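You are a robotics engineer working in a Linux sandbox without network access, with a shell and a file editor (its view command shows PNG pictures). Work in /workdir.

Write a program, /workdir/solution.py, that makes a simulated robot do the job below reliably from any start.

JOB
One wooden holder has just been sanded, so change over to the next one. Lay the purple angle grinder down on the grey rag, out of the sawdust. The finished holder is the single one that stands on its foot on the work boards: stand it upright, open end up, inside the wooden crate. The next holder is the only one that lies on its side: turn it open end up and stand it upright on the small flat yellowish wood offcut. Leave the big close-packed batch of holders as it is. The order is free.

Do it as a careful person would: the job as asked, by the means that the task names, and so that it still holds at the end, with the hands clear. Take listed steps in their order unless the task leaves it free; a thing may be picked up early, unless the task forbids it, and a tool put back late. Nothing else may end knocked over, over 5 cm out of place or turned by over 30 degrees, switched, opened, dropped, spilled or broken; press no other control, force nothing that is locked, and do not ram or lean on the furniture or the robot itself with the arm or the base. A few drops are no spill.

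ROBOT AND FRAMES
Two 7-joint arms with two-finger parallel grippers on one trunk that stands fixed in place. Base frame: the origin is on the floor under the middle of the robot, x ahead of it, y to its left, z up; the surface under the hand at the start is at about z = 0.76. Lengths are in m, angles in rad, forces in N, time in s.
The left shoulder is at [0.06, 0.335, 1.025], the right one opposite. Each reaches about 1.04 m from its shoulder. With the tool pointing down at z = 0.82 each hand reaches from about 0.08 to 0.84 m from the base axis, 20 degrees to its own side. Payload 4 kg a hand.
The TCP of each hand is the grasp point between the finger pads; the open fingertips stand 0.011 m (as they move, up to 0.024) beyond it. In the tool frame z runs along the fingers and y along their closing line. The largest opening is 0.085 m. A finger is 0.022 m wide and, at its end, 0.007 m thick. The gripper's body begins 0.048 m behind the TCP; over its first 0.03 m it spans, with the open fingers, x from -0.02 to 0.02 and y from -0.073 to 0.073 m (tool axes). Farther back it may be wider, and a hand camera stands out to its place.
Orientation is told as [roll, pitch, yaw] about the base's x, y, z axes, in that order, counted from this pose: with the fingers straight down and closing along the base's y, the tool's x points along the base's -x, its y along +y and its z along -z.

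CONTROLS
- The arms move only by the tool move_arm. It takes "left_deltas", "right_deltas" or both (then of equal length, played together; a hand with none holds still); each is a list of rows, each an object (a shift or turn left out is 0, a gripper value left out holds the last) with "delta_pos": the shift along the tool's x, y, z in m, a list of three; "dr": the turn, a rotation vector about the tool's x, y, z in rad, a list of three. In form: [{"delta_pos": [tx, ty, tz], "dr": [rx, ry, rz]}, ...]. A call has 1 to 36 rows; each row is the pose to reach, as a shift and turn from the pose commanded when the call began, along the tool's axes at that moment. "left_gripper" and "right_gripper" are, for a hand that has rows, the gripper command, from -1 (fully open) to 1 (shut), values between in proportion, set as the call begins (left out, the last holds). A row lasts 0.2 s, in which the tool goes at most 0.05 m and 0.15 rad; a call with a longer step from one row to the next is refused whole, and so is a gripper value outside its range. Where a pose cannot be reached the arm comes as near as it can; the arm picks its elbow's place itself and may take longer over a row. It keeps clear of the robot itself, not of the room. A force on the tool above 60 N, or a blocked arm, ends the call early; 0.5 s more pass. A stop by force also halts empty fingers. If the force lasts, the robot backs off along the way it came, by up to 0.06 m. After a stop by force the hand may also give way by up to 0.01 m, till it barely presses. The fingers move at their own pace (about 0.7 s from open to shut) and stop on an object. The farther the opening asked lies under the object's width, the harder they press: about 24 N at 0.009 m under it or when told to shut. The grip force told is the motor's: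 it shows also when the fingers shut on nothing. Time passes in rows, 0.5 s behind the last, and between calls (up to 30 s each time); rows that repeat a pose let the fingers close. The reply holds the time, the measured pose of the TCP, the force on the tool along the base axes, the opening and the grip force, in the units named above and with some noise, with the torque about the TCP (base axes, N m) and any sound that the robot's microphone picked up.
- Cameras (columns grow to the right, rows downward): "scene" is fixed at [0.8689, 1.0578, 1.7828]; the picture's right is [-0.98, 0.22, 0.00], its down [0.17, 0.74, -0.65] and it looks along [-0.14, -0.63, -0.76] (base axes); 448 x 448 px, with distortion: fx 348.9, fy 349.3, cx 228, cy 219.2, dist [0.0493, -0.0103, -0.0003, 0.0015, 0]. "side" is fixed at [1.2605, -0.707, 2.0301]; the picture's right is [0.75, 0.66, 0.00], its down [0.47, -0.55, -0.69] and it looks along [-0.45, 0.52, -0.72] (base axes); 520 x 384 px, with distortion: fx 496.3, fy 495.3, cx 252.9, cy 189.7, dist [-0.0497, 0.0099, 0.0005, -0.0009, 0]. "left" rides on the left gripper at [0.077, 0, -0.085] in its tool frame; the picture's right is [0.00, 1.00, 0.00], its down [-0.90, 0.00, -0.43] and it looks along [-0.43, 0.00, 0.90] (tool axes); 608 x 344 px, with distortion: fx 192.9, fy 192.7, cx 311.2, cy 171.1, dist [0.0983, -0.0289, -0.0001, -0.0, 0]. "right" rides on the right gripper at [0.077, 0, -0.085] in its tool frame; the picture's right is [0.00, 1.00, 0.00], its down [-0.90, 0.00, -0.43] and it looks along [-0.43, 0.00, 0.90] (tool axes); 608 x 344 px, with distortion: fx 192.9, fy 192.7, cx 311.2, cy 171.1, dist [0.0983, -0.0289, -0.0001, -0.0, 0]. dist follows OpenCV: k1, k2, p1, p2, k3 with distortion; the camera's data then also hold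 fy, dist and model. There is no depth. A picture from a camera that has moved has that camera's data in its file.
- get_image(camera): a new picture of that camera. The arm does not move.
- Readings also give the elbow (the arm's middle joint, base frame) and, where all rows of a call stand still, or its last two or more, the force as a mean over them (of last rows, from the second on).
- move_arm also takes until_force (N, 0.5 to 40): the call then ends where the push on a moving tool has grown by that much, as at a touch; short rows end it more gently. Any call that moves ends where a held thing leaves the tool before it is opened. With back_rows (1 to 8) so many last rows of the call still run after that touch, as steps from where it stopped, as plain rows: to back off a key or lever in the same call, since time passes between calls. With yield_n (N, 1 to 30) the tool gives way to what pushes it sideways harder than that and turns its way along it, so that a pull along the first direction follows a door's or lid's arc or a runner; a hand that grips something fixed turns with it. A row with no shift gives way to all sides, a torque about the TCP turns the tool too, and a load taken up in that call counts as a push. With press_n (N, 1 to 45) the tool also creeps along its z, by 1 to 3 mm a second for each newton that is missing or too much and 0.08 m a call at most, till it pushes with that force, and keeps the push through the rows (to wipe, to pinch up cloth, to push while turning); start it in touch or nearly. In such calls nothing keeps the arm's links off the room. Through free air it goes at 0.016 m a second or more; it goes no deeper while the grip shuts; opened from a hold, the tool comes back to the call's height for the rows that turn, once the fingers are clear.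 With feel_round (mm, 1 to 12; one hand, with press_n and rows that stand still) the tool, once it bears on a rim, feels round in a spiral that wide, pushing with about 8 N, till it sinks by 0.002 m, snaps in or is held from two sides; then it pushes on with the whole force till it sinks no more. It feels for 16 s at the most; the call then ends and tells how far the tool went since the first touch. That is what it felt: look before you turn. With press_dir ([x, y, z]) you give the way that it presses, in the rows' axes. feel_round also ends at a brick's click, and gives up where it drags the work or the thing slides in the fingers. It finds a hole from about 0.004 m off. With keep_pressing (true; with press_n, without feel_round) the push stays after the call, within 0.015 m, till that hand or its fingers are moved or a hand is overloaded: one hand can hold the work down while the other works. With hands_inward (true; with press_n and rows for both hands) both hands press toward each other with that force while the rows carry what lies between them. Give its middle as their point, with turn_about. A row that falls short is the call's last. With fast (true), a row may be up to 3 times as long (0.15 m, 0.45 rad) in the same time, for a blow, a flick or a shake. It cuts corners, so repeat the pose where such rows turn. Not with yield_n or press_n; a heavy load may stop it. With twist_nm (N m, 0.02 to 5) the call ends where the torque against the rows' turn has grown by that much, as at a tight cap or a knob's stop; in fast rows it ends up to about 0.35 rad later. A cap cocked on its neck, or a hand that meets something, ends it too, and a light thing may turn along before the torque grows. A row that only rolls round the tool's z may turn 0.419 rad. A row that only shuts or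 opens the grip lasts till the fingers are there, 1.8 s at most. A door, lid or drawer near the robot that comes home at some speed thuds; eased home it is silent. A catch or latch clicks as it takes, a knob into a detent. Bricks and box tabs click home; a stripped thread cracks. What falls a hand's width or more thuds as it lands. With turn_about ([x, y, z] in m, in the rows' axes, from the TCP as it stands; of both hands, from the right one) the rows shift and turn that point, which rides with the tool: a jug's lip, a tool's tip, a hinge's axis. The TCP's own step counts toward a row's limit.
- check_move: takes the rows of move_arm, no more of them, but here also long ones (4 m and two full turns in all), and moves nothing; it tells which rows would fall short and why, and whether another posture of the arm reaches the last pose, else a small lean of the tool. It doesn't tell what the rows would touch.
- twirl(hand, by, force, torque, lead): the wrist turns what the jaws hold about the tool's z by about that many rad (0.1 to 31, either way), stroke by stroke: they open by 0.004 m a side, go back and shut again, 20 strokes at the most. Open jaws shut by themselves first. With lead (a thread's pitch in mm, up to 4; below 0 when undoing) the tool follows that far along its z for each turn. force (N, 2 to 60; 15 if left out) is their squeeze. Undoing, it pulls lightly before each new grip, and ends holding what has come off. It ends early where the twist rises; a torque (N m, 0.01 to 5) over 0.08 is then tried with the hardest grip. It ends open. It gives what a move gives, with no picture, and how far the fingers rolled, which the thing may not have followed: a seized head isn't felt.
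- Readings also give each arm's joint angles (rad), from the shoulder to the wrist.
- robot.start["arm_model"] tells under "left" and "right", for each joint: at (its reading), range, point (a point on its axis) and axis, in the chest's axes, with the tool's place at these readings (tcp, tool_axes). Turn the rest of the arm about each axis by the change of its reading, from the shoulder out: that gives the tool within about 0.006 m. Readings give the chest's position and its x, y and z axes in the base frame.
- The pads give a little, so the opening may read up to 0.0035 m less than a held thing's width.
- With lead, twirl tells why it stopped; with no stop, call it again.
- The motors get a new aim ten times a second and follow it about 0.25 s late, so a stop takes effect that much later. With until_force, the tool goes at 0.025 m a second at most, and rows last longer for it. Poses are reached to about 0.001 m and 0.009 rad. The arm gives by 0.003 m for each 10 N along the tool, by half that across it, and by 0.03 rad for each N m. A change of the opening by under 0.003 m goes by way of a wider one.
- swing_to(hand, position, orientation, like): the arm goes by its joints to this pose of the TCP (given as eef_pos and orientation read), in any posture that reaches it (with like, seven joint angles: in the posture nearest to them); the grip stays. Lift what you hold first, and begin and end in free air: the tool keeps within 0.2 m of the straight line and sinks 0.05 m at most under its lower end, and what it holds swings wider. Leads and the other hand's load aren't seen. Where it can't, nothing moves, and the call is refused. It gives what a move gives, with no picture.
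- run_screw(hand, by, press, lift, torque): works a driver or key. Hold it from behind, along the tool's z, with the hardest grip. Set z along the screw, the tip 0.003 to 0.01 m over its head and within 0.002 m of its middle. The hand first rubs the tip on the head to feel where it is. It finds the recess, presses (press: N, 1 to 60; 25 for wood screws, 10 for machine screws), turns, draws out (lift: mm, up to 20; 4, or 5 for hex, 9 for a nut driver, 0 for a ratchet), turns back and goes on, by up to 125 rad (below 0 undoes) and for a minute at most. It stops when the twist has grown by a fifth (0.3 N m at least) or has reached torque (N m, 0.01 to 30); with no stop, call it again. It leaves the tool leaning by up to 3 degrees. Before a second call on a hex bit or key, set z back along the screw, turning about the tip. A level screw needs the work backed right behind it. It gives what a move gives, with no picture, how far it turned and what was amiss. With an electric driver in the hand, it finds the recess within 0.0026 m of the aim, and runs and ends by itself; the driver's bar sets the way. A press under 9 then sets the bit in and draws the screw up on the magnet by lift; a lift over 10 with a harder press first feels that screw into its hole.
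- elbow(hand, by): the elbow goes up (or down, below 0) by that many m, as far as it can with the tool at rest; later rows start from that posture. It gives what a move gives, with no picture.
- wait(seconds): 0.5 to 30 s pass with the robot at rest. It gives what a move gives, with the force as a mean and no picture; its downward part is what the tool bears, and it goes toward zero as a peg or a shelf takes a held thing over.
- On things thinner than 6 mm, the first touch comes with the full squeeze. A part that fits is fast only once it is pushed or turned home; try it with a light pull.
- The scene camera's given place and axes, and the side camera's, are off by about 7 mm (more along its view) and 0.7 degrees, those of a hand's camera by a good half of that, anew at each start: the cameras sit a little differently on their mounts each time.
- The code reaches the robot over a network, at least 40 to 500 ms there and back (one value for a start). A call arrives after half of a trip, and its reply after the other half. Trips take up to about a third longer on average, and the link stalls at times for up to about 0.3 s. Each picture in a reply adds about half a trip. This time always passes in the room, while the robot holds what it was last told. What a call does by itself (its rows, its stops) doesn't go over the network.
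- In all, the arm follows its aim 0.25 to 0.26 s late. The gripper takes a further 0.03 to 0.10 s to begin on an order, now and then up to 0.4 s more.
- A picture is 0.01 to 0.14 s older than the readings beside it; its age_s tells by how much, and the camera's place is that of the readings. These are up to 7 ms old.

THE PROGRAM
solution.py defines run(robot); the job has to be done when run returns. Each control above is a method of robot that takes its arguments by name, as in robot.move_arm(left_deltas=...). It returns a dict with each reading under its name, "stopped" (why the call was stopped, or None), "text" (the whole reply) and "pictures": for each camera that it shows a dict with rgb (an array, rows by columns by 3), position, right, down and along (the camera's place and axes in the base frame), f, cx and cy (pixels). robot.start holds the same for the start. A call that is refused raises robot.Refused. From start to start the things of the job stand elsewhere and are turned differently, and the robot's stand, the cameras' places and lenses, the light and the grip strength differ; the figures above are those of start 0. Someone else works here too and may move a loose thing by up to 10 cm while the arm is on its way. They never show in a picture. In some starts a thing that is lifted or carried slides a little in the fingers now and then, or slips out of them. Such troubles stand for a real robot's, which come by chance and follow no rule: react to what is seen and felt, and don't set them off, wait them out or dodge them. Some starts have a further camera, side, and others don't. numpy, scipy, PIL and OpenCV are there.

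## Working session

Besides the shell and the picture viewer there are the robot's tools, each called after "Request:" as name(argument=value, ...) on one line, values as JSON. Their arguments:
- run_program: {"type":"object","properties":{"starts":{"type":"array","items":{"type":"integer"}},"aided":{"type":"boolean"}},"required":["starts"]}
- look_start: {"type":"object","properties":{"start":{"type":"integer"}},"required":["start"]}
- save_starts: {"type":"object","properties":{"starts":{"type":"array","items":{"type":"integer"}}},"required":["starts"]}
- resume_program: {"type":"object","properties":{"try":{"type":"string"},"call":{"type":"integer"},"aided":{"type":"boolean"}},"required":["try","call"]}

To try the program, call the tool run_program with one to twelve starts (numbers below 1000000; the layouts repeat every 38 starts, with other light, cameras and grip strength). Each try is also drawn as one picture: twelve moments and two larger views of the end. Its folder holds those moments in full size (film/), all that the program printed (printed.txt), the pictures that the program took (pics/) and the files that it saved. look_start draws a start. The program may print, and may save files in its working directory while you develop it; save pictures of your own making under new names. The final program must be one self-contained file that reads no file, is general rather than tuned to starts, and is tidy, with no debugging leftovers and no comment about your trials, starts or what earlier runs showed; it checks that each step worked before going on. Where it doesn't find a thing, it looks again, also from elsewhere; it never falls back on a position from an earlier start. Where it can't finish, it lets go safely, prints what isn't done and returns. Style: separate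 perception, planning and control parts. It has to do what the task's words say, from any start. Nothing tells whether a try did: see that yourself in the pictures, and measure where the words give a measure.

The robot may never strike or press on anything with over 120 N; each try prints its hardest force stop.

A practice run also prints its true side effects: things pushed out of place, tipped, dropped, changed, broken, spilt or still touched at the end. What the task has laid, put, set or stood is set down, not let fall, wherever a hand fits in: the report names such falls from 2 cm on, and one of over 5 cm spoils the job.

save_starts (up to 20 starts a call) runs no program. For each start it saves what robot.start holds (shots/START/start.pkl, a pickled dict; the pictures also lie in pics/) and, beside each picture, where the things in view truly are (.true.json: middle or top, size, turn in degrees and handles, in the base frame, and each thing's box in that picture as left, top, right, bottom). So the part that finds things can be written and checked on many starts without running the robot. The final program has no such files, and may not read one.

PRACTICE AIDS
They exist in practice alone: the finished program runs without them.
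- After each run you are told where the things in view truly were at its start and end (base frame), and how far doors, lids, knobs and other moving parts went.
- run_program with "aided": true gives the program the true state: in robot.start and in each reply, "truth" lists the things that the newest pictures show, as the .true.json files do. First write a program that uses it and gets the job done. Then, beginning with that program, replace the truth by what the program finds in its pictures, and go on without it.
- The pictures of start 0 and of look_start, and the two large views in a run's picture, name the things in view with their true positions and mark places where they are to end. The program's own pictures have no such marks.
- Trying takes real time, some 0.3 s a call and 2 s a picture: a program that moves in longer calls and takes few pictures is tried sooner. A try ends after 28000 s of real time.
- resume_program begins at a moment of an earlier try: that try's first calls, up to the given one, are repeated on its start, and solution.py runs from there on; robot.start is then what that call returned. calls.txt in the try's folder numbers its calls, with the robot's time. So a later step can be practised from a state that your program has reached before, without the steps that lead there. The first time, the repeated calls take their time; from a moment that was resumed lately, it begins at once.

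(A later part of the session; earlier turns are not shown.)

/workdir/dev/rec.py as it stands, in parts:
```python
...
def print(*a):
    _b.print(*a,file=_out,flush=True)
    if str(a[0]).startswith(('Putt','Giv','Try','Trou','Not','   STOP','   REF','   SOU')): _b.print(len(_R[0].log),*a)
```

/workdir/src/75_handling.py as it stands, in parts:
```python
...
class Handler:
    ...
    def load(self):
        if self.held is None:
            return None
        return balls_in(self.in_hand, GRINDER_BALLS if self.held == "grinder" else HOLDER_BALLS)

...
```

```bash
cd /workdir && cat src/70_look.py src/75_handling.py
```

```text
# =============================================================================
# Looking about: the camera is taken to where the scene needs checking
# =============================================================================

# Tool places (x, y, z, heading, lean, roll; degrees) from which the left hand's camera covers the bench.
SURVEY = [(0.42, 0.50, 1.14, -40, 20, 0), (0.40, 0.65, 1.12, 40, 20, 0), (0.55, 0.85, 1.12, 20, 35, 0),
          (0.72, 0.65, 1.20, 10, 50, 0), (0.72, 0.35, 1.20, 35, 45, 0), (0.82, 0.22, 1.12, -10, 50, 0),
          (0.70, -0.02, 1.10, -5, 40, -30), (0.52, 0.18, 1.12, -50, 25, 0)]
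SECOND_SURVEY = [(0.45, 0.30, 1.15, 0, 20, 0), (0.70, 0.10, 1.15, -30, 40, 0), (0.90, 0.35, 1.15, 0, 60, 0),
                 (0.85, 0.70, 1.18, 25, 60, 0), (0.62, 0.75, 1.15, 60, 35, 0), (0.48, 0.55, 1.15, 10, 20, 0)]

MODELS = {"crate": CRATE_WIRES, "offcut": OFFCUT_WIRES, "finished": HOLDER_WIRES, "next": HOLDER_WIRES,
          "grinder": GRINDER_BODY}
LEAST_SCORE = {"crate": 0.22, "offcut": 0.35, "finished": 0.27, "next": 0.27, "grinder": 0.25}
LEEWAY = {"crate": 0.015, "offcut": 0.008, "finished": 0.015, "next": 0.015, "grinder": 0.022}
COVERS = {"offcut": ("next", HOLDER_BALLS), "rag": ("grinder", GRINDER_BALLS)}


def beyond_doubt(name, sighting):
    return sighting is not None and sighting.score > 1.55 * LEAST_SCORE[name]


def trusted(name, sighting):
    if sighting is None or sighting.score < LEAST_SCORE[name]:
        raise Trouble(f"the {NAMES[name]} is not seen")
    return sighting.pose


class Lookout:
    """Keeps the scene up to date. `load` are the balls of a thing in the hand, if there is one."""

    def __init__(self, arm):
        self.arm = arm
        self.scene = None
        self.held = None

    def _views_from(self, tools, name=None, load=None):
        arm, scene, views = self.arm, self.scene, []
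        boxes, above = ([], 0.0) if scene is None else (scene.boxes(self.held), search_height(scene, name))
        for tool in tools:
            with suppress(Trouble):
                arm.travel(tool, whole_hand(arm.width, load), boxes, above)
                views.append(arm.look(load))
        return views or [arm.look(load)]

    def _tour(self, places, name=None, load=None):
        return self._views_from([Pose(place[:3], tool_axes(*deg(place[3:]))) for place in places], name, load)

    def _close_views(self, scene, name, count, load=None):
        """Views of a thing from near by, without what may have been put on it."""
        arm = self.arm
        tools = plan_viewpoints(arm.reach, arm.joints, scene, name, count, arm.width, load)
        views = self._views_from(tools, name, load)
        if name in COVERS and load is None:
            cover, balls = COVERS[name]
            return [view.screened(balls_in(getattr(scene, cover), balls)) for view in views]
        return views

    def survey(self):
        views = self._tour(SURVEY)
        try:
            self._first_scene(views)
        except Trouble:
            self._first_scene(views + self._tour(SECOND_SURVEY))

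    def _first_scene(self, views):
        self.arm.mount, ground = calibrate(views)
        crate = trusted("crate", find_crate(views, ground))
        bench = BenchMap(views, ground, crate)
        rag = find_rag(views, ground, crate, bench)
        if rag is None:
            raise Trouble("the rag is not seen")
        holders = [trusted(name, next((sighting for sighting in find_holders(views, ground, stance, crate=crate)
                                       if not in_crate(crate, sighting.pose.p)), None))
                   for name, stance in (("finished", "standing"), ("next", "lying"))]
        self.scene = Scene(ground, crate, *holders, trusted("offcut", find_offcut(views, ground, crate=crate)),
                           trusted("grinder", find_grinder(views, ground, crate=crate)), rag, bench)

    def _find(self, name, views, near):
        scene = self.scene
        if name == "crate":
            return find_crate(views, scene.ground, near)
        if name == "offcut":
            return find_offcut(views, scene.ground, near, scene.crate)
        if name == "grinder":
            return find_grinder(views, scene.ground, near, scene.crate)
        return self._find_holder(name, views, near)

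    def _find_holder(self, name, views, near):
        """The holder that is not the other one, on the boards, in the crate, or on the offcut or the rag."""
        crate, ground = self.scene.crate, self.scene.ground
        other = self.scene.next if name == "finished" else self.scene.finished
        found = [sighting for rise, stance in itertools.product((0.0, CRATE_FLOOR, OFFCUT_HEIGHT), STANCES)
                 for sighting in find_holders(views, ground + rise, stance, near, crate, 4)
                 if gap(sighting.pose.p, other.p) > 0.05
                 and clearance(sighting.pose, HOLDER_BALLS, crate_boxes(crate)) > -0.012]
        best = best_of(found)
        if beyond_doubt(name, best) or best is None:
            return best
        leaning = best_of(fit_leaning_holder(views, sighting.pose, crate)
                          for sighting in sorted(found, key=lambda sighting: -sighting.score)[:4])
        leaning.score -= 0.07    # so free a fit finds some lines anywhere
        return best_of([best, leaning])

    def locate(self, name, load=None):
        """Looks for a thing where it was last and, unless it is plain to see there, all over the bench."""
        views = self._close_views(self.scene, name, 3, load)
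        sighting = self._find(name, views, getattr(self.scene, name).p)
        if not beyond_doubt(name, sighting):
            guess = self._find(name, views + self._tour(SECOND_SURVEY, name, load), None)
            if guess is not None:
                views = self._close_views(replace(self.scene, **{name: guess.pose}), name, 3, load)
                sighting = best_of([sighting, self._find(name, views, guess.pose.p)])
        setattr(self.scene, name, trusted(name, sighting))

    def confirm(self, name, load=None, views=None):
        """Whether a picture from here shows a thing where it was; of a holder, notes where exactly."""
        known, crate = getattr(self.scene, name), None if name == "crate" else self.scene.crate
        sighting = MODELS[name].track(views or [self.arm.look(load)], known, crate)
        off = gap(sighting.pose.p, known.p) / LEEWAY[name]
        if off > 1 or sighting.score < LEAST_SCORE[name] * (1 + off / 2):
            return False
        if name in HOLDERS:
            setattr(self.scene, name, sighting.pose)
        return True

    def inspect(self, name):
        """Goes to see whether a thing is still where it was, and finds it if not."""
        if not self.confirm(name, views=self._close_views(self.scene, name, 1)):
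            self.locate(name)

    def locate_rag(self):
        scene = self.scene
        rag = find_rag(self._close_views(scene, "rag", 2), scene.ground, scene.crate, scene.bench, scene.rag.middle)
        if rag is None:
            views = self._tour(SURVEY)
            scene.bench = BenchMap(views, scene.ground, scene.crate)
            rag = find_rag(views, scene.ground, scene.crate, scene.bench)
        if rag is None:
            raise Trouble("the rag is not seen")
        scene.rag = rag


# =============================================================================
# Handling: taking, carrying and setting down, checked by sight and touch
# =============================================================================

HOVER = 0.030           # a holder is held this high over its place for a last look
SAG = 0.020             # more room over the light offcut, for a holder that slides down in the fingers on the way
HOLDING_WIDTH = 0.045   # fingers that have come closer than this have lost their grip
PINCHING_WIDTH = 0.003  # down to this they may still have caught a holder by one wall


def squared(in_hand):
    """A holder's pose in the tool's frame once the pads have squared and centred it."""
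    across = np.argmax(np.abs(in_hand.R[1, :2]))
    axis = np.cross(in_hand.R[:, across] * np.sign(in_hand.R[1, across]), (0, 1, 0))
    sine = max(np.linalg.norm(axis), 1e-9)
    straightened = Pose(R=turn(axis / sine * np.arcsin(sine))) @ in_hand
    return Pose(straightened.p * (1, 0, 1), straightened.R)


def fallen(name, pose, ground):
    """A thing as it would lie on the boards under this pose."""
    if name == "grinder":
        return Pose((*pose.p[:2], ground + GRINDER_LYING_HEIGHT), pose.R)
    return holder_pose("lying", *pose.p[:2], heading_of(pose.z), ground)


class Handler:
    """The working hand, with what it holds."""

    def __init__(self, arm, lookout):
        self.arm, self.lookout = arm, lookout
        self.in_hand = None     # the held thing's pose in the tool's frame
        self.held_look = None
        self.dropped = set()    # things that have slipped out and not been set down since

    @property
    def scene(self):
        return self.lookout.scene

    @property
    def held(self):
        return self.lookout.held

    def load(self):
        if self.held is None:
            return None
        return balls_in(self.in_hand, GRINDER_BALLS if self.held == "grinder" else HOLDER_BALLS)

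    def travel(self, goal, then=None, pace=1.0):
        """A load is kept low, so that a slip does little harm; the empty hand keeps above all loose things."""
        scene = self.scene
        above = scene.ground + (0.0 if self.held else 2 * HOLDER_HALF)
        boxes = scene.boxes(self.held) + (offcut_boxes(scene.offcut.shifted(SAG * UP)) if self.held else [])
        self.arm.travel(self.arm.reach.within(goal), whole_hand(self.arm.width, self.load()), boxes, above - 0.008,
                        then, pace)

    def tool_for(self, target):
        return target @ self.in_hand.inverse()

    def still_holds(self):
        """Whether the thing is still between the fingers; notes where it is, or where it may have fallen."""
        name = self.held
        if name is not None:
            pose = self.arm.pose @ self.in_hand
            if self.arm.width < HOLDING_WIDTH or not self.arm.shut:
                pose, self.lookout.held = fallen(name, pose, self.scene.ground), None
                self.dropped.add(name)
            setattr(self.scene, name, pose)
        return self.held is not None

    def check_hold(self):
        name = self.held
        if not self.still_holds():
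            raise Trouble(f"the {NAMES[name]} has slipped out of the fingers")

    def grasp(self, name, pick):
        """Shuts the fingers on a thing, looking at it twice on the way in."""
        arm = self.arm
        grip = getattr(self.scene, name).inverse() @ pick
        arm.reach.tried.append(pick)
        self.travel(pick.backed(APPROACH), then=pick)
        for distance in (0.06, 0.0):
            if not self.lookout.confirm(name):
                raise Trouble(f"the {NAMES[name]} is no longer where it was")
            if arm.feel_towards((getattr(self.scene, name) @ grip).backed(distance), 4.0):
                raise Trouble(f"the fingers touched something on the way to the {NAMES[name]}")
        arm.set_fingers(shut=True)
        if not HOLDING_WIDTH < arm.width < MAX_OPENING - 0.005:
            raise Trouble(f"the fingers missed the {NAMES[name]}")
        self.lookout.held, self.in_hand = name, arm.pose.inverse() @ getattr(self.scene, name)

    def release(self):
        """Opens the fingers and backs out along them."""
        if self.still_holds():
            self.dropped.discard(self.held)
        self.arm.set_fingers(shut=False)
        self.lookout.held = None
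        self.arm.move(self.arm.pose.backed(APPROACH), 0.4)

    def let_go_safely(self):
        """Frees the hand after trouble. A holder goes to a bare spot; a loose one straight down if there is room."""
        arm, name = self.arm, self.held
        arm.pause()
        holds_holder = self.still_holds() and name in HOLDERS
        if holds_holder and (firmly_seated(self.in_hand) or not over_a_rest(self.scene, name)):
            with suppress(Trouble):
                self.put_holder(lambda reach, scene: resting_places(reach, scene, name))
            arm.pause()
            self.still_holds()
        if arm.shut and arm.width > PINCHING_WIDTH:
            if name == "grinder":
                self.lower_grinder()
            else:
                arm.feel_towards(arm.pose.shifted((self.scene.ground - arm.pose.p[2]) * UP), 2.5, 0.12)
            self.release()
        elif arm.shut:
            arm.set_fingers(shut=False)

    # ---- holders

    def look_at_held_holder(self):
        arm = self.arm
        view = arm.look()
        arm.pause()
        self.check_hold()
        sighting = self.held_look.find(view, arm.pose, self.in_hand)
        if sighting.score < 0.22:
            raise Trouble("the holder's seat in the fingers is not seen")
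        self.in_hand = arm.pose.inverse() @ sighting.pose

    def drag_holder(self, name, touch, target):
        """Presses on a holder with the shut fingers and draws it along."""
        arm, over = self.arm, touch.shifted(0.012 * UP)
        arm.reach.tried.append(touch)
        arm.set_fingers(shut=True)
        self.travel(over.backed(0.04), then=touch)
        if not arm.feel_towards(over, 3.0) and not arm.feel_towards(touch.shifted(-0.015 * UP), 3.0, 0.1):
            raise Trouble(f"the fingers missed the {NAMES[name]}")
        arm.stroke(target.p - getattr(self.scene, name).p, 10.0)
        setattr(self.scene, name, target)
        arm.move(arm.pose.backed(APPROACH).shifted(0.02 * UP), 0.4)
        arm.set_fingers(shut=False)

    def slide_holder(self, target):
        """Moves the held holder just clear of the boards, turned as it is, and sets it down again."""
        arm = self.arm
        end = arm.pose.shifted(target.p - getattr(self.scene, self.held).p)
        arm.shift(0.015 * UP, 0.3)
        arm.move(end.shifted(0.015 * UP), 0.4)
        self.check_hold()
        arm.feel_towards(end.shifted(-0.015 * UP), 2.5, 0.08)
        self.release()

    def take_holder(self, name, pick):
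        self.grasp(name, pick)
        self.in_hand = squared(self.in_hand)
        self.held_look = HeldHolder(self.arm.look(), self.arm.pose @ self.in_hand)
        self.arm.shift(HOVER * UP, 0.4)
        self.look_at_held_holder()
        if not firmly_seated(self.in_hand):
            raise Trouble("the holder has slid to the ends of the fingers")

    def put_holder(self, places_of, support=None):
        """Sets the held holder down at the best of the places, after a look at their support."""
        def best_target():
            places = places_of(self.arm.reach, self.scene)
            return plan_placing(self.arm.reach, self.arm.joints, self.scene, self.held, places, self.in_hand.inverse())

        if support is not None:
            self.look_at_support(support, self.tool_for(best_target()))
        for _ in range(3):
            target, seat = best_target(), self.in_hand
            self.travel(self.tool_for(target.shifted(HOVER * UP)), then=self.tool_for(target), pace=0.6)
            self.look_at_held_holder()
            if angle_between(seat, self.in_hand) < deg(5) and np.linalg.norm(seat.p - self.in_hand.p) < 0.008:
                break
        self.set_down(target)

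    def look_at_support(self, support, tool):
        arm = self.arm
        balls, boxes = whole_hand(arm.width, self.load()), self.scene.boxes(self.held)
        inner = plan_drawing_in(arm.reach, arm.pose, balls, boxes)
        if gap(inner.p, arm.pose.p) > 0.01:
            arm.move(inner, 0.6)
        self.travel(plan_glance(arm.reach, arm.joints, self.scene, support, tool, balls, boxes), pace=0.8)
        self.look_at_held_holder()
        if not self.lookout.confirm(support, self.load()):
            self.lookout.locate(support, self.load())
            self.look_at_held_holder()

    def set_down(self, target):
        arm, name, tool = self.arm, self.held, self.tool_for(target)
        arm.move(tool.shifted(HOVER * UP), 0.4)
        touched = arm.feel_towards(tool.shifted(-0.018 * UP), 2.5, 0.08)
        self.check_hold()
        if not touched or arm.pose.p[2] - tool.p[2] > 0.022:
            arm.shift(HOVER * UP, 0.4)
            raise Trouble("the holder did not meet its support where it should")
        self.release()
        setattr(self.scene, name, target)

    # ---- crate

    def shift_crate(self, shift):
        """Slides the crate with the shut fingers, drawing or pushing it by its near wall; tells how far they went."""
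        arm = self.arm
        tool, way = hand_at_wall(arm.reach, self.scene, shift), unit(shift)
        arm.set_fingers(shut=True)
        self.travel(tool.shifted(0.07 * UP), then=tool)
        if not self.lookout.confirm("crate") or arm.feel_towards(tool, 4.0):
            raise Trouble("the crate is no longer where it was")
        arm.feel_towards(tool.shifted(0.03 * way), 3.5, 0.1)
        touch = arm.pose
        with suppress(Trouble):
            arm.shift(shift + (0.012 if in_crate(self.scene.crate, tool.p) else 0.002) * way, 0.2)
        went = (arm.pose.p - touch.p) * (1, 1, 0)
        arm.shift(-0.015 * way, 0.5)
        arm.shift(0.08 * UP, 0.5)
        arm.set_fingers(shut=False)
        return went

    # ---- grinder

    def slide_grinder(self, target):
        """Slides it along the boards, taking a part of its weight."""
        self.arm.shift((target.p - self.scene.grinder.p) * (1, 1, 0) + 0.003 * UP, 0.3)
        self.check_hold()
        self.lower_grinder()
        self.release()

    def carry_grinder(self, target):
        arm = self.arm
        arm.shift(GRINDER_CARRY_HEIGHT * UP, 0.3)
        self.check_hold()
        arm.move(self.tool_for(target).shifted(GRINDER_CARRY_HEIGHT * UP), 0.5)
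        self.check_hold()
        self.lower_grinder()
        self.release()

    def lower_grinder(self):
        """Lowers it until the hand is rid of its weight."""
        arm = self.arm
        lowest = self.scene.ground + GRINDER_LYING_HEIGHT - 0.012
        if arm.pose.p[2] > lowest + 0.035:
            arm.feel_towards(arm.pose.shifted((lowest - arm.pose.p[2]) * UP), 6.0, 0.12)
        for _ in range(40):
            if arm.force[2] > -1.5 or arm.pose.p[2] < lowest - 0.02:
                break
            arm.sink(np.clip(-arm.force[2] / 3500, 0.002, 0.004))
```

```bash
cd /workdir && cat src/80_job.py; ls runs | tail -5; ls runs/028_*
```

```text
# =============================================================================
# The job
# =============================================================================

ROUNDS = 3
MOVES_PER_STEP = 16


@dataclass
class Step:
    thing: str
    concerns: tuple     # what has to be looked at again after trouble, in this order
    goal: str
    advance: object     # makes one move towards the goal
    in_place: object


class Job:
    """The steps of the change-over, each carried on until the pictures show it done."""

    def __init__(self, robot):
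        self.arm, self.idle_arm = Arm(robot, "left"), Arm(robot, "right")
        self.lookout = Lookout(self.arm)
        self.hand = Handler(self.arm, self.lookout)
        self.crate_drawn = np.zeros(3)
        self.steps = [
            Step("finished", ("crate", "finished"), "standing the finished holder in the crate",
                 self.move_finished, self.finished_in_crate),
            Step("crate", ("crate",), "pushing the crate back", self.push_crate_back, self.crate_in_place),
            Step("next", ("next", "offcut"), "standing the next holder on the offcut",
                 self.move_next, self.next_on_offcut),
            Step("grinder", ("grinder",), "laying the grinder on the rag", self.move_grinder, self.grinder_on_rag)]

    @property
    def scene(self):
        return self.lookout.scene

    def move_holder(self, name, places_of, support):
        """One transfer of a holder; the support, if one is named, is looked at on the way."""
        hand, reach = self.hand, self.arm.reach
        transfer = plan_holder(reach, self.scene, name, places_of(reach, self.scene))
        if transfer.kind == "drag":
            hand.drag_holder(name, transfer.pick, transfer.target)
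        elif transfer.kind == "slide":
            hand.grasp(name, transfer.pick)
            hand.slide_holder(transfer.target)
        else:
            hand.take_holder(name, transfer.pick)
            if transfer.kind == "rest":
                hand.put_holder(lambda reach, scene: Places(Pose.stack([transfer.target]), np.zeros(1)))
            else:
                hand.put_holder(places_of, support)
            if self.lookout.confirm(name):
                return
        self.lookout.locate(name)

    def move_crate(self, shift):
        before = self.scene
        went = self.hand.shift_crate(shift)
        self.lookout.scene = with_crate_at(before, before.crate.shifted(went))
        try:
            self.lookout.locate("crate")
        finally:
            self.crate_drawn += self.scene.crate.p - before.crate.p
            self.lookout.scene = with_crate_at(before, self.scene.crate)

    def move_finished(self):
        scene = self.scene
        shift = plan_crate_pull(self.arm.reach, scene)
        if not shift.any():
            self.move_holder("finished", crate_places, None if in_crate(scene.crate, scene.finished.p) else "crate")
        elif in_the_way(self.arm.reach, scene, shift):
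            aside = resting_places(self.arm.reach, with_crate_at(scene, scene.crate.shifted(shift)), "finished")
            self.move_holder("finished", lambda reach, scene: aside, None)
        else:
            self.move_crate(shift)

    def finished_in_crate(self):
        return upright(self.scene.finished) and in_crate(self.scene.crate, self.scene.finished.p)

    def push_crate_back(self):
        self.move_crate(-self.crate_drawn)

    def crate_in_place(self):
        return np.linalg.norm(self.crate_drawn) < 0.025

    def move_next(self):
        self.move_holder("next", offcut_places, "offcut")

    def next_on_offcut(self):
        holder = self.scene.next
        return (upright(holder) and gap(holder.p, self.scene.offcut.p) < 0.015
                and holder.p[2] - HOLDER_HALF > self.scene.ground + OFFCUT_HEIGHT / 2)

    def move_grinder(self):
        transfer = plan_grinder(self.arm.reach, self.scene)
        self.hand.grasp("grinder", transfer.pick)
        if transfer.kind == "slide":
            self.hand.slide_grinder(transfer.target)
        else:
            self.hand.carry_grinder(transfer.target)
        self.lookout.locate("grinder")
        self.lookout.locate_rag()

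    def grinder_on_rag(self):
        return gap(self.scene.grinder.p, self.scene.rag.middle) < 0.045

    def is_done(self, step):
        """A thing that has fallen into its place has yet to be set down there."""
        return self.scene is not None and step.in_place() and step.thing not in self.hand.dropped

    def work_on(self, step):
        for _ in range(MOVES_PER_STEP):
            if self.is_done(step):
                return
            try:
                step.advance()
            except NoPlan:
                raise
            except Trouble as trouble:
                print(f"Trouble with {step.goal}: {trouble}.")
                self.hand.let_go_safely()
                for name in step.concerns:
                    look = self.lookout.locate if name == step.thing else self.lookout.inspect
                    look(name)

    def undone(self):
        return [step for step in self.steps if not self.is_done(step)]

    def work(self):
        for arm in (self.arm, self.idle_arm):
            arm.move(arm.high(arm.pose))
        for arm in (self.idle_arm, self.arm):
            arm.swing(arm.home)
        self.lookout.survey()
        for _ in range(ROUNDS):
            for step in self.steps:
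                try:
                    self.work_on(step)
                except Trouble as trouble:
                    print(f"Putting off {step.goal}: {trouble}.")
                    self.hand.let_go_safely()
            for name in HOLDERS:
                self.lookout.inspect(name)
            if not self.undone():
                return

    def run(self):
        try:
            self.work()
        except Exception as error:    # whatever has gone wrong, the hand has to let go
            print(f"Giving up: {error}.")
        if self.scene is not None:
            with suppress(Trouble):
                self.hand.let_go_safely()
                self.hand.travel(self.arm.home)
        for step in self.undone():
            print(f"Not done: {step.goal}.")


def run(robot):
    Job(robot).run()
028_start33
028_start34
028_start35
028_start36
028_start37
runs/028_start28:
calls.txt
film
film.png
pics
printed.txt
solution.py

runs/028_start29:
calls.txt
film
film.png
pics
printed.txt
solution.py

runs/028_start30:
calls.txt
film
film.png
pics
printed.txt
solution.py

runs/028_start31:
calls.txt
film
film.png
pics
printed.txt
solution.py

runs/028_start32:
calls.txt
film
film.png
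pics
printed.txt
solution.py

runs/028_start33:
calls.txt
film
film.png
pics
printed.txt
solution.py

runs/028_start34:
calls.txt
film
film.png
pics
printed.txt
solution.py

runs/028_start35:
calls.txt
film
film.png
pics
printed.txt
solution.py

runs/028_start36:
calls.txt
film
film.png
pics
printed.txt
solution.py

runs/028_start37:
calls.txt
film
film.png
pics
printed.txt
solution.py
```

```bash
cd /workdir && cat runs/028_start32/printed.txt; sed -n 225,262p runs/028_start32/calls.txt | cut -c1-260; ls runs/028_start32/pics | sed -n 1,200p | tr '\n' ' '
```

```text
Trouble with standing the finished holder in the crate: the arm was stopped: stopped in row 1 (left hand): the held thing left the tool; the commanded pose is now the measured one.
Trouble with standing the finished holder in the crate: the arm was stopped: stopped in row 9 (left hand): the held thing left the tool; the commanded pose is now the measured one.
Trouble with standing the finished holder in the crate: the holder has slid to the ends of the fingers.
Trouble with standing the next holder on the offcut: the arm was stopped: stopped in row 12 (left hand): the held thing left the tool; the commanded pose is now the measured one.
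Putting off standing the next holder on the offcut: the next holder is not seen.
Giving up: the next holder is not seen.
Not done: standing the next holder on the offcut.
225 404.6 s move_arm
226 404.6 s get_image
227 407.9 s check_move
228 409.7 s move_arm
229 409.8 s check_move
230 412.6 s move_arm
231 412.6 s check_move
232 415.6 s move_arm
233 415.6 s check_move
234 417.8 s move_arm
235 417.8 s check_move
236 417.9 s get_image
237 420.5 s move_arm
238 420.6 s get_image
239 424.3 s move_arm
240 426.2 s move_arm
241 426.3 s get_image
242 428.0 s move_arm
243 428.1 s get_image
244 429.2 s wait
245 429.7 s check_move
246 433.4 s move_arm
247 434.4 s wait
248 436.8 s move_arm
249 437.0 s check_move
250 439.0 s move_arm
251 440.4 s elbow
252 440.5 s check_move
253 442.5 s move_arm
254 442.6 s get_image
255 442.8 s check_move
256 445.9 s move_arm
257 446.0 s check_move
258 449.2 s move_arm
259 450.3 s elbow
260 450.4 s get_image
261 450.5 s check_move
262 452.9 s move_arm
000_left.json 000_left.png 000_right.json 000_right.png 000_scene.json 000_scene.png 000_side.json 000_side.png 009_left.json 009_left.png 015_left.json 015_left.png 021_left.json 021_left.png 027_left.json 027_left.png 030_left.json 030_left.png 034_left.json 034_left.png 039_left.json 039_left.png 043_left.json 043_left.png 054_left.json 054_left.png 057_left.json 057_left.png 061_left.json 061_left.png 063_left.json 063_left.png 076_left.json 076_left.png 080_left.json 080_left.png 084_left.json 084_left.png 088_left.json 088_left.png 099_left.json 099_left.png 101_left.json 101_left.png 105_left.json 105_left.png 107_left.json 107_left.png 118_left.json 118_left.png 125_left.json 125_left.png 138_left.json 138_left.png 141_left.json 141_left.png 144_left.json 144_left.png 146_left.json 146_left.png 159_left.json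 159_left.png 163_left.json 163_left.png 166_left.json 166_left.png 173_left.json 173_left.png 184_left.json 184_left.png 187_left.json 187_left.png 190_left.json 190_left.png 192_left.json 192_left.png 205_left.json 205_left.png 209_left.json 209_left.png 212_left.json 212_left.png 218_left.json 218_left.png 229_left.json 229_left.png 231_left.json 231_left.png 235_left.json 235_left.png 237_left.json 237_left.png 245_left.json 245_left.png 247_left.json 247_left.png 252_left.json 252_left.png 258_left.json 258_left.png 269_left.json 269_left.png 271_left.json 271_left.png 274_left.json 274_left.png 276_left.json 276_left.png 288_left.json 288_left.png 294_left.json 294_left.png 300_left.json 300_left.png 306_left.json 306_left.png 309_left.json 309_left.png 314_left.json 314_left.png 317_left.json 317_left.png 321_left.json 321_left.png 324_left.json 324_left.png 330_left.json 330_left.png 333_left.json 333_left.png 339_left.json 339_left.png 347_left.json 347_left.png 349_left.json 349_left.png 362_left.json 362_left.png 366_left.json 366_left.png 378_left.json 378_left.png 381_left.json 381_left.png 389_left.json 389_left.png 397_left.json 397_left.png 399_left.json 399_left.png 415_left.json 415_left.png 419_left.json 419_left.png 432_left.json 432_left.png 435_left.json 435_left.png 443_left.json 443_left.png 449_left.json 449_left.png 452_left.json 452_left.png 460_left.json 460_left.png 466_left.json 466_left.png 472_left.json 472_left.png 477_left.json 477_left.png 480_left.json 480_left.png 483_left.json 483_left.png 486_left.json 486_left.png 489_left.json 489_left.png 493_left.json 493_left.png 496_left.json 496_left.png 507_left.json 507_left.png 
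```

View /workdir/runs/028_start32/film.png

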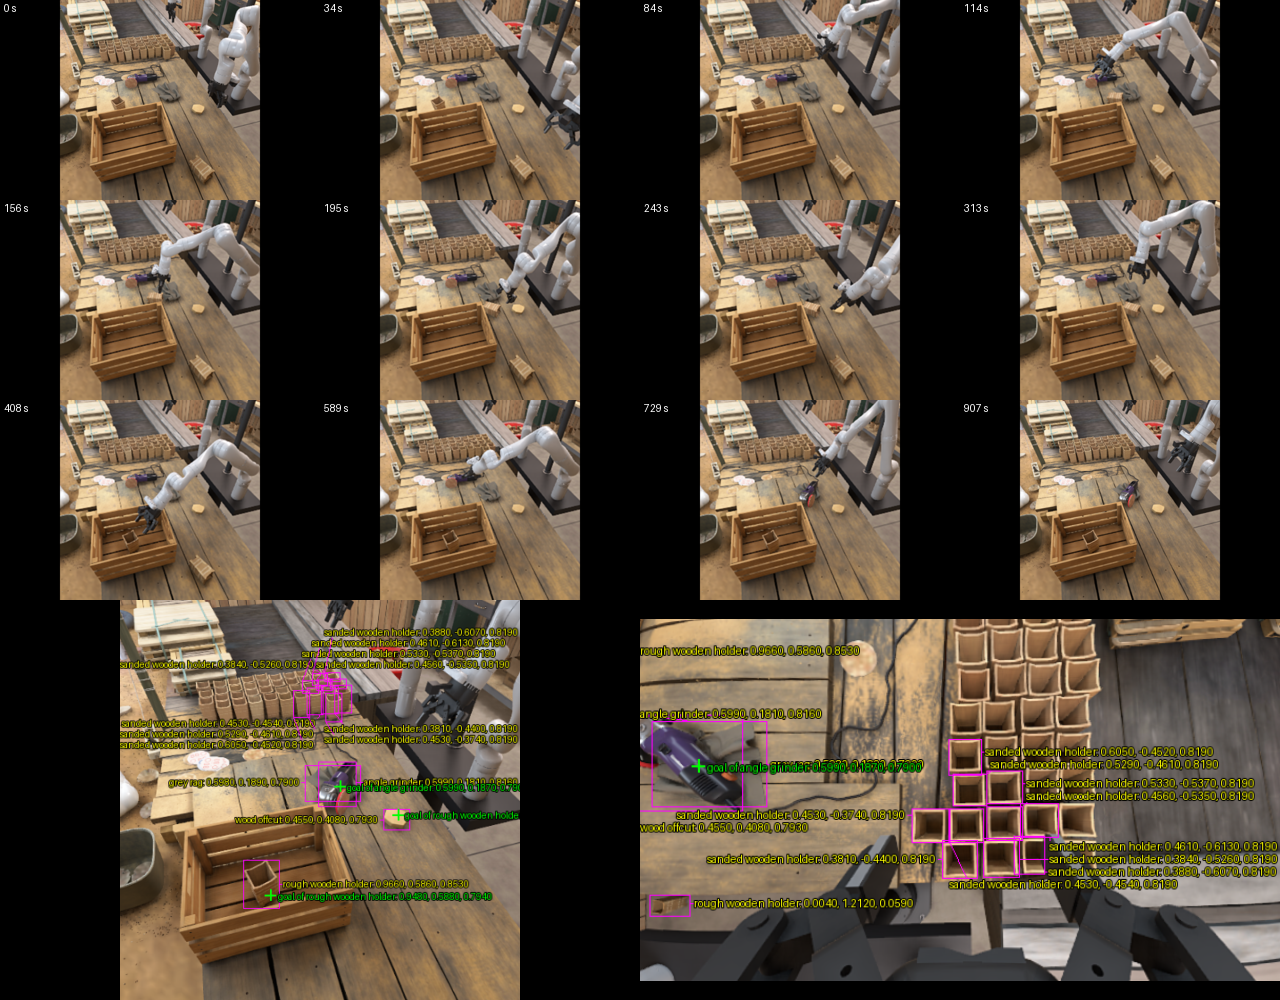

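```bash
cd /workdir && python3 - <<'E'
from PIL import Image
import json
names=['235','237','245','247','252','258']
W=Image.new('RGB',(608*2,344*3))
for i,n in enumerate(names):
    W.paste(Image.open(f'runs/028_start32/pics/{n}_left.png'),((i%2)*608,(i//2)*344))
    j=json.load(open(f'runs/028_start32/pics/{n}_left.json'))
    print(n,{k:(j[k]) for k in j if k in('position','along','down','time_s','age_s')})
W.save('/tmp/m32.png')
E
ls runs/028_start32/film
```

```text
235 {'position': [0.5382, 0.4837, 0.8402], 'down': [0.3295, -0.3194, 0.8885], 'along': [0.6349, -0.6216, -0.4588], 'age_s': 0.018}
237 {'position': [0.538, 0.4835, 0.8689], 'down': [0.332, -0.3205, 0.8871], 'along': [0.6345, -0.6201, -0.4615], 'age_s': 0.042}
245 {'position': [0.7758, 0.5326, 1.2941], 'down': [-0.8874, -0.2477, -0.3887], 'along': [0.3745, 0.1039, -0.9214], 'age_s': 0.038}
247 {'position': [0.7758, 0.533, 1.2945], 'down': [-0.8873, -0.2483, -0.3886], 'along': [0.3744, 0.1037, -0.9214], 'age_s': 0.02}
252 {'position': [0.9516, 0.5813, 1.0465], 'down': [-0.9002, -0.2489, -0.3573], 'along': [0.3431, 0.0996, -0.934], 'age_s': 0.027}
258 {'position': [0.8897, 0.5645, 1.0777], 'down': [-0.9032, -0.2509, -0.3484], 'along': [0.3354, 0.0942, -0.9373], 'age_s': 0.031}
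00_0s.png
01_34s.png
02_84s.png
03_114s.png
04_156s.png
05_195s.png
06_243s.png
07_313s.png
08_408s.png
09_589s.png
10_729s.png
11_907s.png
```

View /tmp/m32.png

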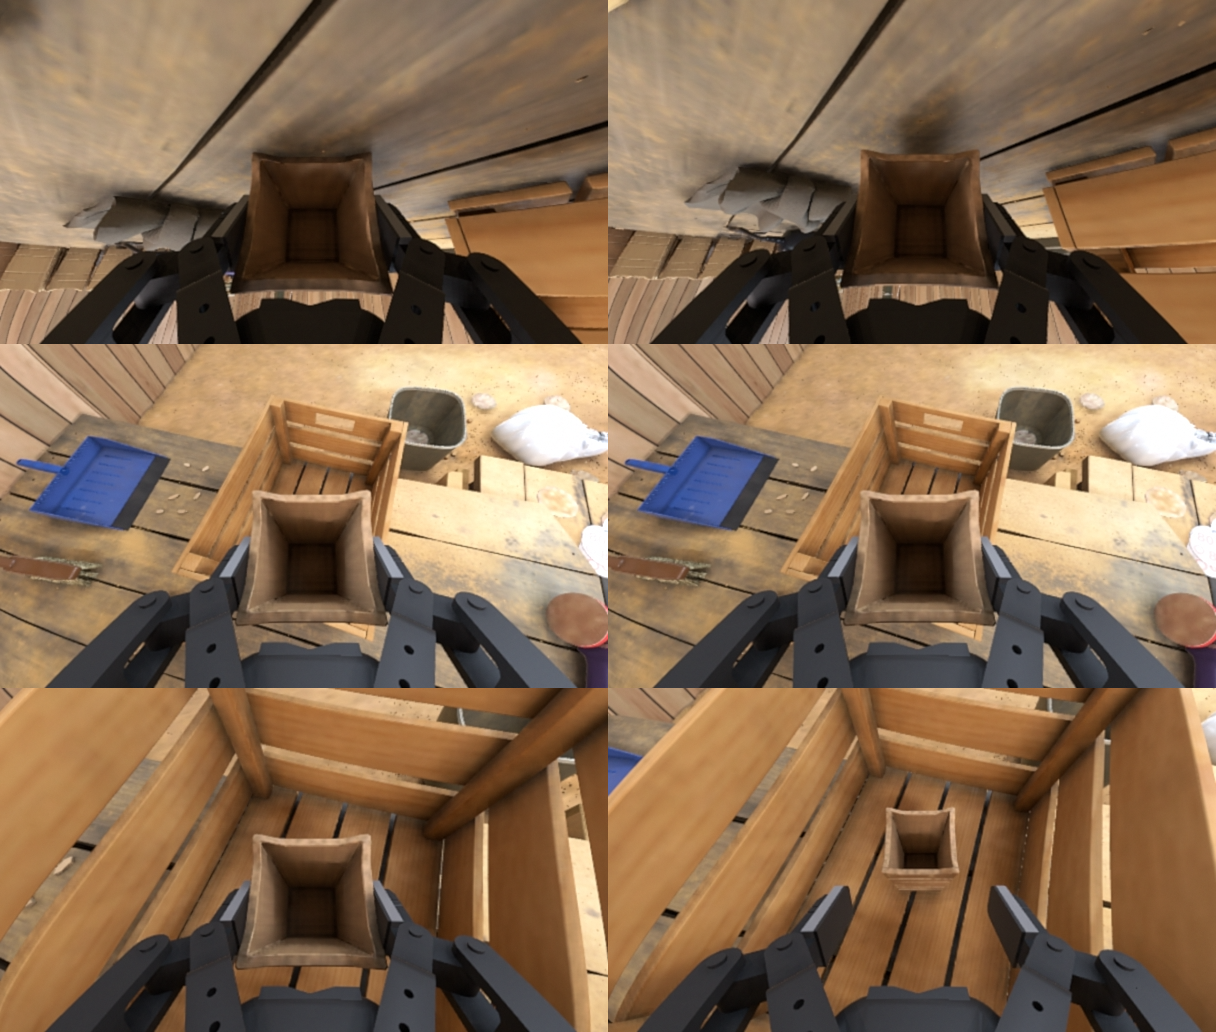

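```bash
cd /workdir && python3 - <<'E'
from PIL import Image
import json
names=['269','271','274','276','288','294']
W=Image.new('RGB',(608*2,344*3))
for i,n in enumerate(names):
    W.paste(Image.open(f'runs/028_start32/pics/{n}_left.png'),((i%2)*608,(i//2)*344))
    j=json.load(open(f'runs/028_start32/pics/{n}_left.json'))
    print(n,{k:(j[k]) for k in j if k in('position','along','down','time_s','age_s')})
W.save('/tmp/m32.png')
E
cat dev/slips.py; cat dev/rec.py; cat dev/lib.py
```

```text
269 {'position': [0.6394, 0.8039, 1.0059], 'down': [0.28, -0.9589, 0.0462], 'along': [0.0138, -0.0442, -0.9989], 'age_s': 0.044}
271 {'position': [0.6369, 0.8151, 0.9779], 'down': [0.2709, -0.9615, 0.0461], 'along': [0.0138, -0.044, -0.9989], 'age_s': 0.049}
274 {'position': [0.6305, 0.8376, 0.9251], 'down': [0.2799, -0.9589, 0.0465], 'along': [0.0108, -0.0452, -0.9989], 'age_s': 0.04}
276 {'position': [0.6302, 0.8378, 0.9541], 'down': [0.2795, -0.9591, 0.0442], 'along': [0.0108, -0.0429, -0.999], 'age_s': 0.018}
288 {'position': [0.4877, 0.7779, 1.1349], 'down': [0.3778, -0.9079, 0.1812], 'along': [0.0637, -0.1698, -0.9834], 'age_s': 0.02}
294 {'position': [0.3023, 0.8724, 1.1043], 'down': [-0.9883, 0.1294, -0.0809], 'along': [0.0798, -0.013, -0.9967], 'age_s': 0.021}
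import sys; sys.path.insert(0,'/workdir/dev')
from lib import *
for run in sys.argv[1:]:
    if not os.path.exists(f'/workdir/runs/{run}/log.pkl'): continue
    D=pickle.load(open(f'/workdir/runs/{run}/log.pkl','rb')); L=Log.__new__(Log); L.log=D['log']
    for i,(n,k,r) in enumerate(L.log,1):
        if isinstance(r,dict) and 'left the tool' in (r.get('stopped') or ''):
            t=L.tool(i); land=None
            for j in range(i,min(i+60,len(L.log))):
                if L.log[j][0]=='get_image':
                    T=[x for x in L.truth(j+1) if x['name'].startswith('rough') and gap(x['centre'],(0.635,0.82))>0.06 and gap(x['centre'],t.p)<0.5]
                    if T: land=min(T,key=lambda x:gap(x['centre'],t.p)); break
            if land:
                d=np.array(land['centre'])-t.p; f=unit(t.z*(1,1,0))
                print(run,i,ld(t),'->',land['centre'],land['tilt'],f'fwd {d@f:.2f} side {d@np.cross(UP,f):.2f}')
            else: print(run,i,ld(t))


# ---- dev tail: record calls
import pickle as _pk
class _Rec:
    def __init__(self, robot):
        self._r=robot; self.start=robot.start; self.Refused=robot.Refused; self.log=[]; self.truth=list(robot.start.get('truth') or []); self.t=0; self.last=[]
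    def __getattr__(self,name):
        f=getattr(self._r,name)
        def call(**kw):
            try: r=f(**kw)
            except self._r.Refused as e:
                self.log.append((name,kw,str(e))); print('   REFUSED',name,e); raise
            self.log.append((name,kw,r)); self.t=r.get('time_s',self.t)
            if r.get('truth'): self.truth=list(r['truth'])+self.truth; self.last=list(r['truth'])
            if r.get('stopped') and 'until_force' not in kw: print('   STOP',len(self.log),name,r['stopped'])
            if name=='check_move' and any('fall short' in k for k in r): print('   CHECK',len(self.log),r['text'][28:150].replace('\n',' '))
            for k in r:
                if 'sound' in k or 'heard' in k: print('   SOUND',len(self.log),k,r[k])
            return r
        return call
def tr(truth,name,f=lambda t:True):
    for t in truth:
        if t['name']==name and f(t): return t
def ld(tool): return f"({tool.p[0]:.3f},{tool.p[1]:.3f},{tool.p[2]:.3f} h{np.degrees(heading_of(tool.z)):.0f} l{np.degrees(np.arccos(np.clip(-tool.z[2],-1,1))):.0f}{'^' if tool.R[2,0]>0 else 'v'})"
_run=run
def run(robot):
    rec=_Rec(robot); _R[0]=rec
    try: _run(rec)
    finally: _pk.dump(dict(start=dict(robot.start),log=rec.log),open('log.pkl','wb'))
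def _trace():
    import time
    def err(name,pose,rec):
        key={'finished':'rough wooden holder','next':'rough wooden holder','offcut':'wood offcut','grinder':'angle grinder','crate':'crate'}[name]
        T=[t for t in rec.last if t['name']==key]
        if not T: return ''
        c=lambda t:np.array(t.get('centre',t.get('top')))
        t=min(T,key=lambda t:np.linalg.norm(c(t)-pose.p))
        return f" err{np.round((pose.p-c(t))*1000).astype(int).tolist()} tilt {np.degrees(np.arccos(np.clip(pose.z[2],-1,1))):.0f}/{t.get('tilt')}"
    def wrapm(cls,m,fmt):
        f=getattr(cls,m)
        def g(self,*a,**k):
            r=f(self,*a,**k); print(f'{len(_R[0].log):4d}',m,fmt(self,r,*a,**k)); return r
        setattr(cls,m,g)
    def wrapf(n,fmt):
        f=globals()[n]
        def g(*a,**k):
            r=f(*a,**k); s=fmt(r,*a,**k)
            if s is not None: print(f'{len(_R[0].log):4d}',n,s)
            return r
        globals()[n]=g
    sure=trusted
    def _sure(name,s):
        print(f'{len(_R[0].log):4d} see',name,None if s is None else f'{s.score:.2f} {s.pose.p.round(3)}'+err(name,s.pose,_R[0])); return sure(name,s)
    globals()['trusted']=_sure
    wrapm(Model,'track',lambda self,r,v,p,c=None:f"{r.score:.2f} d{np.round((r.pose.p-p.p)*1000).astype(int).tolist()}"+err({id(CRATE_WIRES):'crate',id(OFFCUT_WIRES):'offcut',id(GRINDER_BODY):'grinder'}.get(id(self),'next'),r.pose,_R[0]))
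    wrapm(HeldHolder,'find',lambda self,r,v,t,h:f"{r.score:.2f} d{np.round((r.pose.p-(t@h).p)*1000).astype(int).tolist()} {np.degrees(angle_between(r.pose,t@h)):.0f}deg"+err('next',r.pose,_R[0]))
    wrapf('plan_holder',lambda r,re,S,n,*a:f'{ld(r.pick)} skew {np.degrees(np.arccos(np.abs((r.pick.inverse()@getattr(S,n)).R[1,:2]).max().clip(0,1))):.0f} -> {r.target.p.round(3)} {r.kind}')
    wrapf('plan_grinder',lambda r,*a:f'{ld(r.pick)} -> {r.target.p.round(3)} {r.kind}')
    wrapf('plan_crate_pull',lambda r,*a:r.round(3) if r.any() else None)
    wrapf('find_rag',lambda r,*a:None if r is None else f'{r.middle.round(3)} area {cv2.contourArea(r.outline):.3f}')
    wrapm(Arm,'feel_towards',lambda self,r,g,*a:f'{r} left {np.linalg.norm(g.p-self.pose.p)*1000:.0f}mm {ld(self.pose)}')
    wrapm(Handler,'grasp',lambda self,r,n,p:f'{self.arm.width}')
    wrapm(Arm,'swing',lambda self,r,g:ld(g))
_R=[None]; _trace()
import builtins as _b
_out=open('trace.txt','w')
def print(*a):
    _b.print(*a,file=_out,flush=True)
    if str(a[0]).startswith(('Putt','Giv','Try','Trou','Not','   STOP','   REF','   SOU')): _b.print(len(_R[0].log),*a)

import sys,pickle,time,glob,os
for _f in sorted(glob.glob('/workdir/src/*.py')): exec(compile(open(_f).read(),_f,'exec'))
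def tr(truth,name,f=lambda t:True):
    for t in truth:
        if t['name']==name and f(t): return t
def overlay(v,items,scale=1):
    im=cv2.resize(np.ascontiguousarray(v.rgb[...,::-1]).astype(np.uint8),None,fx=scale,fy=scale,interpolation=cv2.INTER_CUBIC)
    for W,pose in items:
        P=pose.place(W.points); s=v.pose.p-P
        vis=np.maximum((W.faces@pose.R.T*s).sum(1),(W.other_faces@pose.R.T*s).sum(1))>0
        for q in (v.project(P[vis])+0.5)*scale-0.5: cv2.circle(im,(int(round(q[0])),int(round(q[1]))),0 if scale<2 else 1,(0,255,0),-1)
    return im
def survey(f):
    D=pickle.load(open(f,'rb'))
    V=[View(s['pic'],hand_balls(0.085)) for s in D['shots'] if s['hand']=='left']
    c=f+'.cal'
    if os.path.exists(c): p,R,z=pickle.load(open(c,'rb')); M=Pose(p,R)
    else: M,z=calibrate(V); pickle.dump((M.p,M.R,z),open(c,'wb'))
    for v in V: v.pose=v.given@M
    T=D['start']['truth']+sum((s['truth'] for s in D['shots']),[])
    return V,M,z,T,D
sys.path.insert(0,'/workdir/dev')
class FakeBench:
    def __init__(s,bare,off): s.bare,s.off=bare,off
    def margin(s,p): p=np.asarray(p)[...,:2]-s.off; return np.minimum(np.minimum(p[...,0]-0.325,1.13-p[...,0]),1.05-p[...,1])
def true_scene(s):
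    import summ
    T=summ.truth(s); z=0.782
    c=tr(T,'crate'); h=tr(T,'rough wooden holder',lambda t:t['tilt']<30); l=tr(T,'rough wooden holder',lambda t:t['tilt']>30); o=tr(T,'wood offcut'); g=tr(T,'angle grinder'); r=tr(T,'grey rag')
    G=Grid((-0.15,0.15),(-0.2,0.15),0.004); rag=G.points(0)[...,:2].reshape(-1,2); O=(np.array([[.725,.086],[.695,.205],[.645,.28],[.535,.275],[.511,.043]])-[.6,.189]).astype(np.float32); rag=np.array([p for p in rag if cv2.pointPolygonTest(O,tuple(p),False)>0])+r['centre'][:2]; rag=Rag(cv2.convexHull(rag.astype(np.float32)),np.array(r['centre'][:2])+[0.006,-0.005])
    off=np.array(l['centre'][:2])-[0.635,0.82]
    bare=Grid((0.38,1.1),(0.1,0.95),0.032).points(0)[...,:2].reshape(-1,2)+off
    S=Scene(z,flat_pose(*c['top'][:2],z,deg(c['yaw'])),holder_pose('standing',*h['centre'][:2],deg(h['yaw']),z),holder_pose('lying',*l['centre'][:2],deg(110),z),flat_pose(*o['centre'][:2],z,deg(o['yaw'])),flat_pose(*g['centre'],deg(-4)),rag,FakeBench(bare,off))
    return S,pickle.load(open(f'/workdir/shots/{s}/start.pkl','rb'))
def ld(tool): return f"({tool.p[0]:.2f},{tool.p[1]:.2f},{tool.p[2]:.2f} h{np.degrees(heading_of(tool.z)):.0f} l{np.degrees(np.arccos(-tool.z[2])):.0f}{'^' if tool.R[2,0]>0 else 'v'})"
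class Log:
    def __init__(self,run):
        f=f'/workdir/runs/{run}/log.pkl'; D=pickle.load(open(f,'rb')); self.start=D['start']; self.log=D['log']; self.run=run
        self.pics=[i for i,(n,k,r) in enumerate(self.log,1) if n=='get_image']
        c=f+'.cal'
        if os.path.exists(c): p,R,self.z=pickle.load(open(c,'rb')); self.M=Pose(p,R)
        else:
            self.M=Pose(); self.M,self.z=calibrate([self.view(i) for i in self.pics[:8]]); pickle.dump((self.M.p,self.M.R,self.z),open(c,'wb'))
    def reading(self,i):
        for n,k,r in self.log[:i][::-1]:
            if isinstance(r,dict) and 'left_eef_pos' in r: return r
    def tool(self,i):
        r=self.reading(i); return Pose(r['left_eef_pos'],Rotation.from_euler('xyz',r['left_orientation']).as_matrix()@TOOL_DOWN)
    def picture(self,i): return self.log[i-1][2]['pictures']['left']
    def view(self,i,**k):
        v=View(self.picture(i),hand_balls(self.reading(i)['left_width']),**k); v.pose=v.given@self.M; return v
    def truth(self,i): return self.log[i-1][2].get('truth') or []
def sheet(ims,cols,f='/workdir/pics/sheet.png'):
    ims=list(ims)
    while len(ims)%cols: ims.append(ims[0]*0)
    cv2.imwrite(f,np.vstack([np.hstack(ims[i:i+cols]) for i in range(0,len(ims),cols)]))
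```

View /tmp/m32.png

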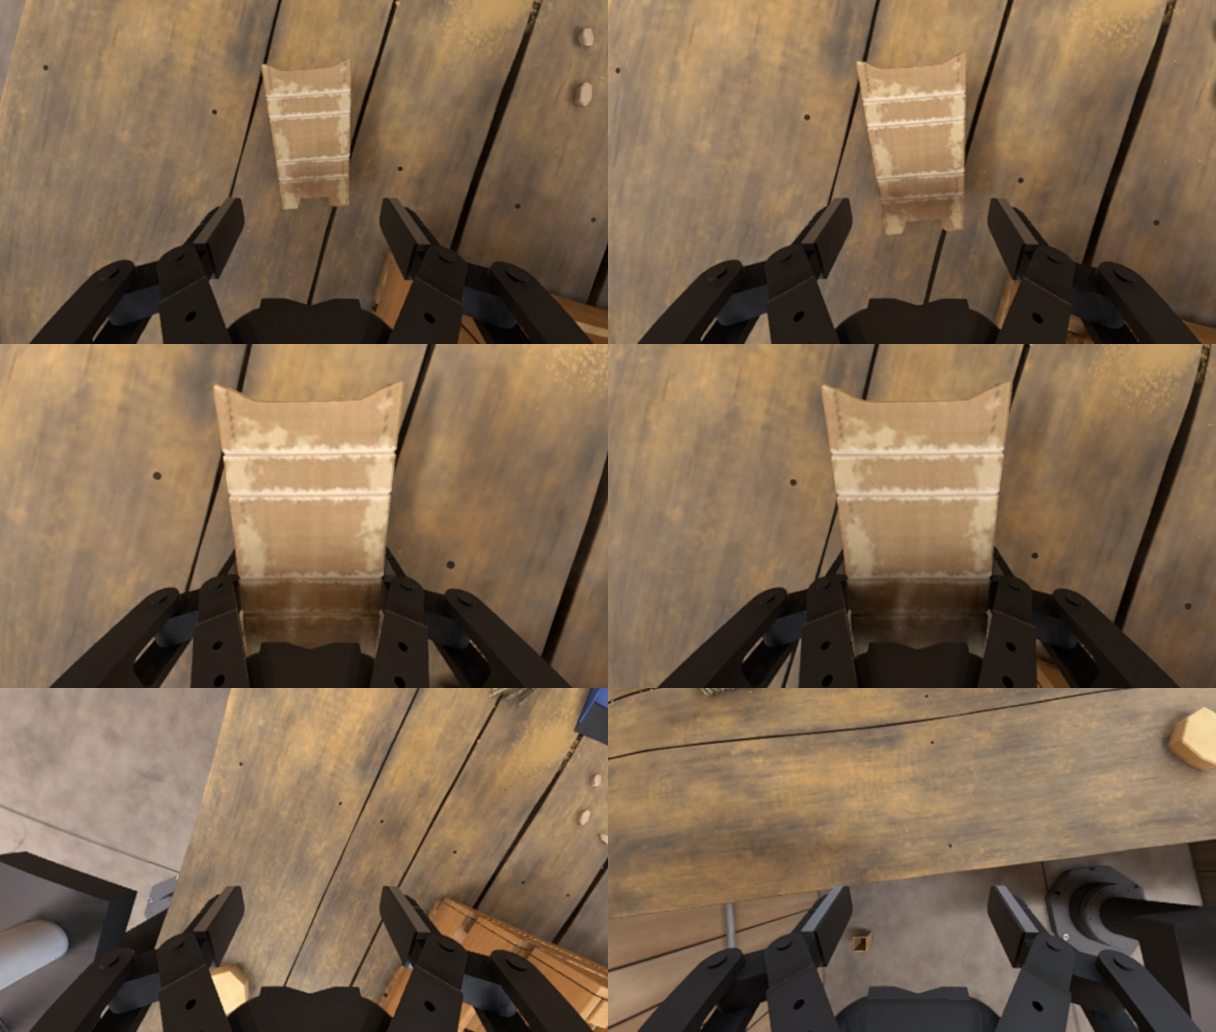

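```bash
cd /workdir && cat > solution.py <<'E'
def run(robot):
    print(robot.start['text'][:900])
    for i in range(2):
        r=robot.get_image(camera='scene')
        print(r.get('time_s'),[(t['name'],t.get('centre'),t.get('tilt')) for t in r.get('truth',[]) if t['name'].startswith('rough')])
        r=robot.get_image(camera='left')
        print(r.get('time_s'),[(t['name'],t.get('centre'),t.get('tilt')) for t in r.get('truth',[]) if t['name'].startswith('rough')])
E
```

```text
(no output)
```

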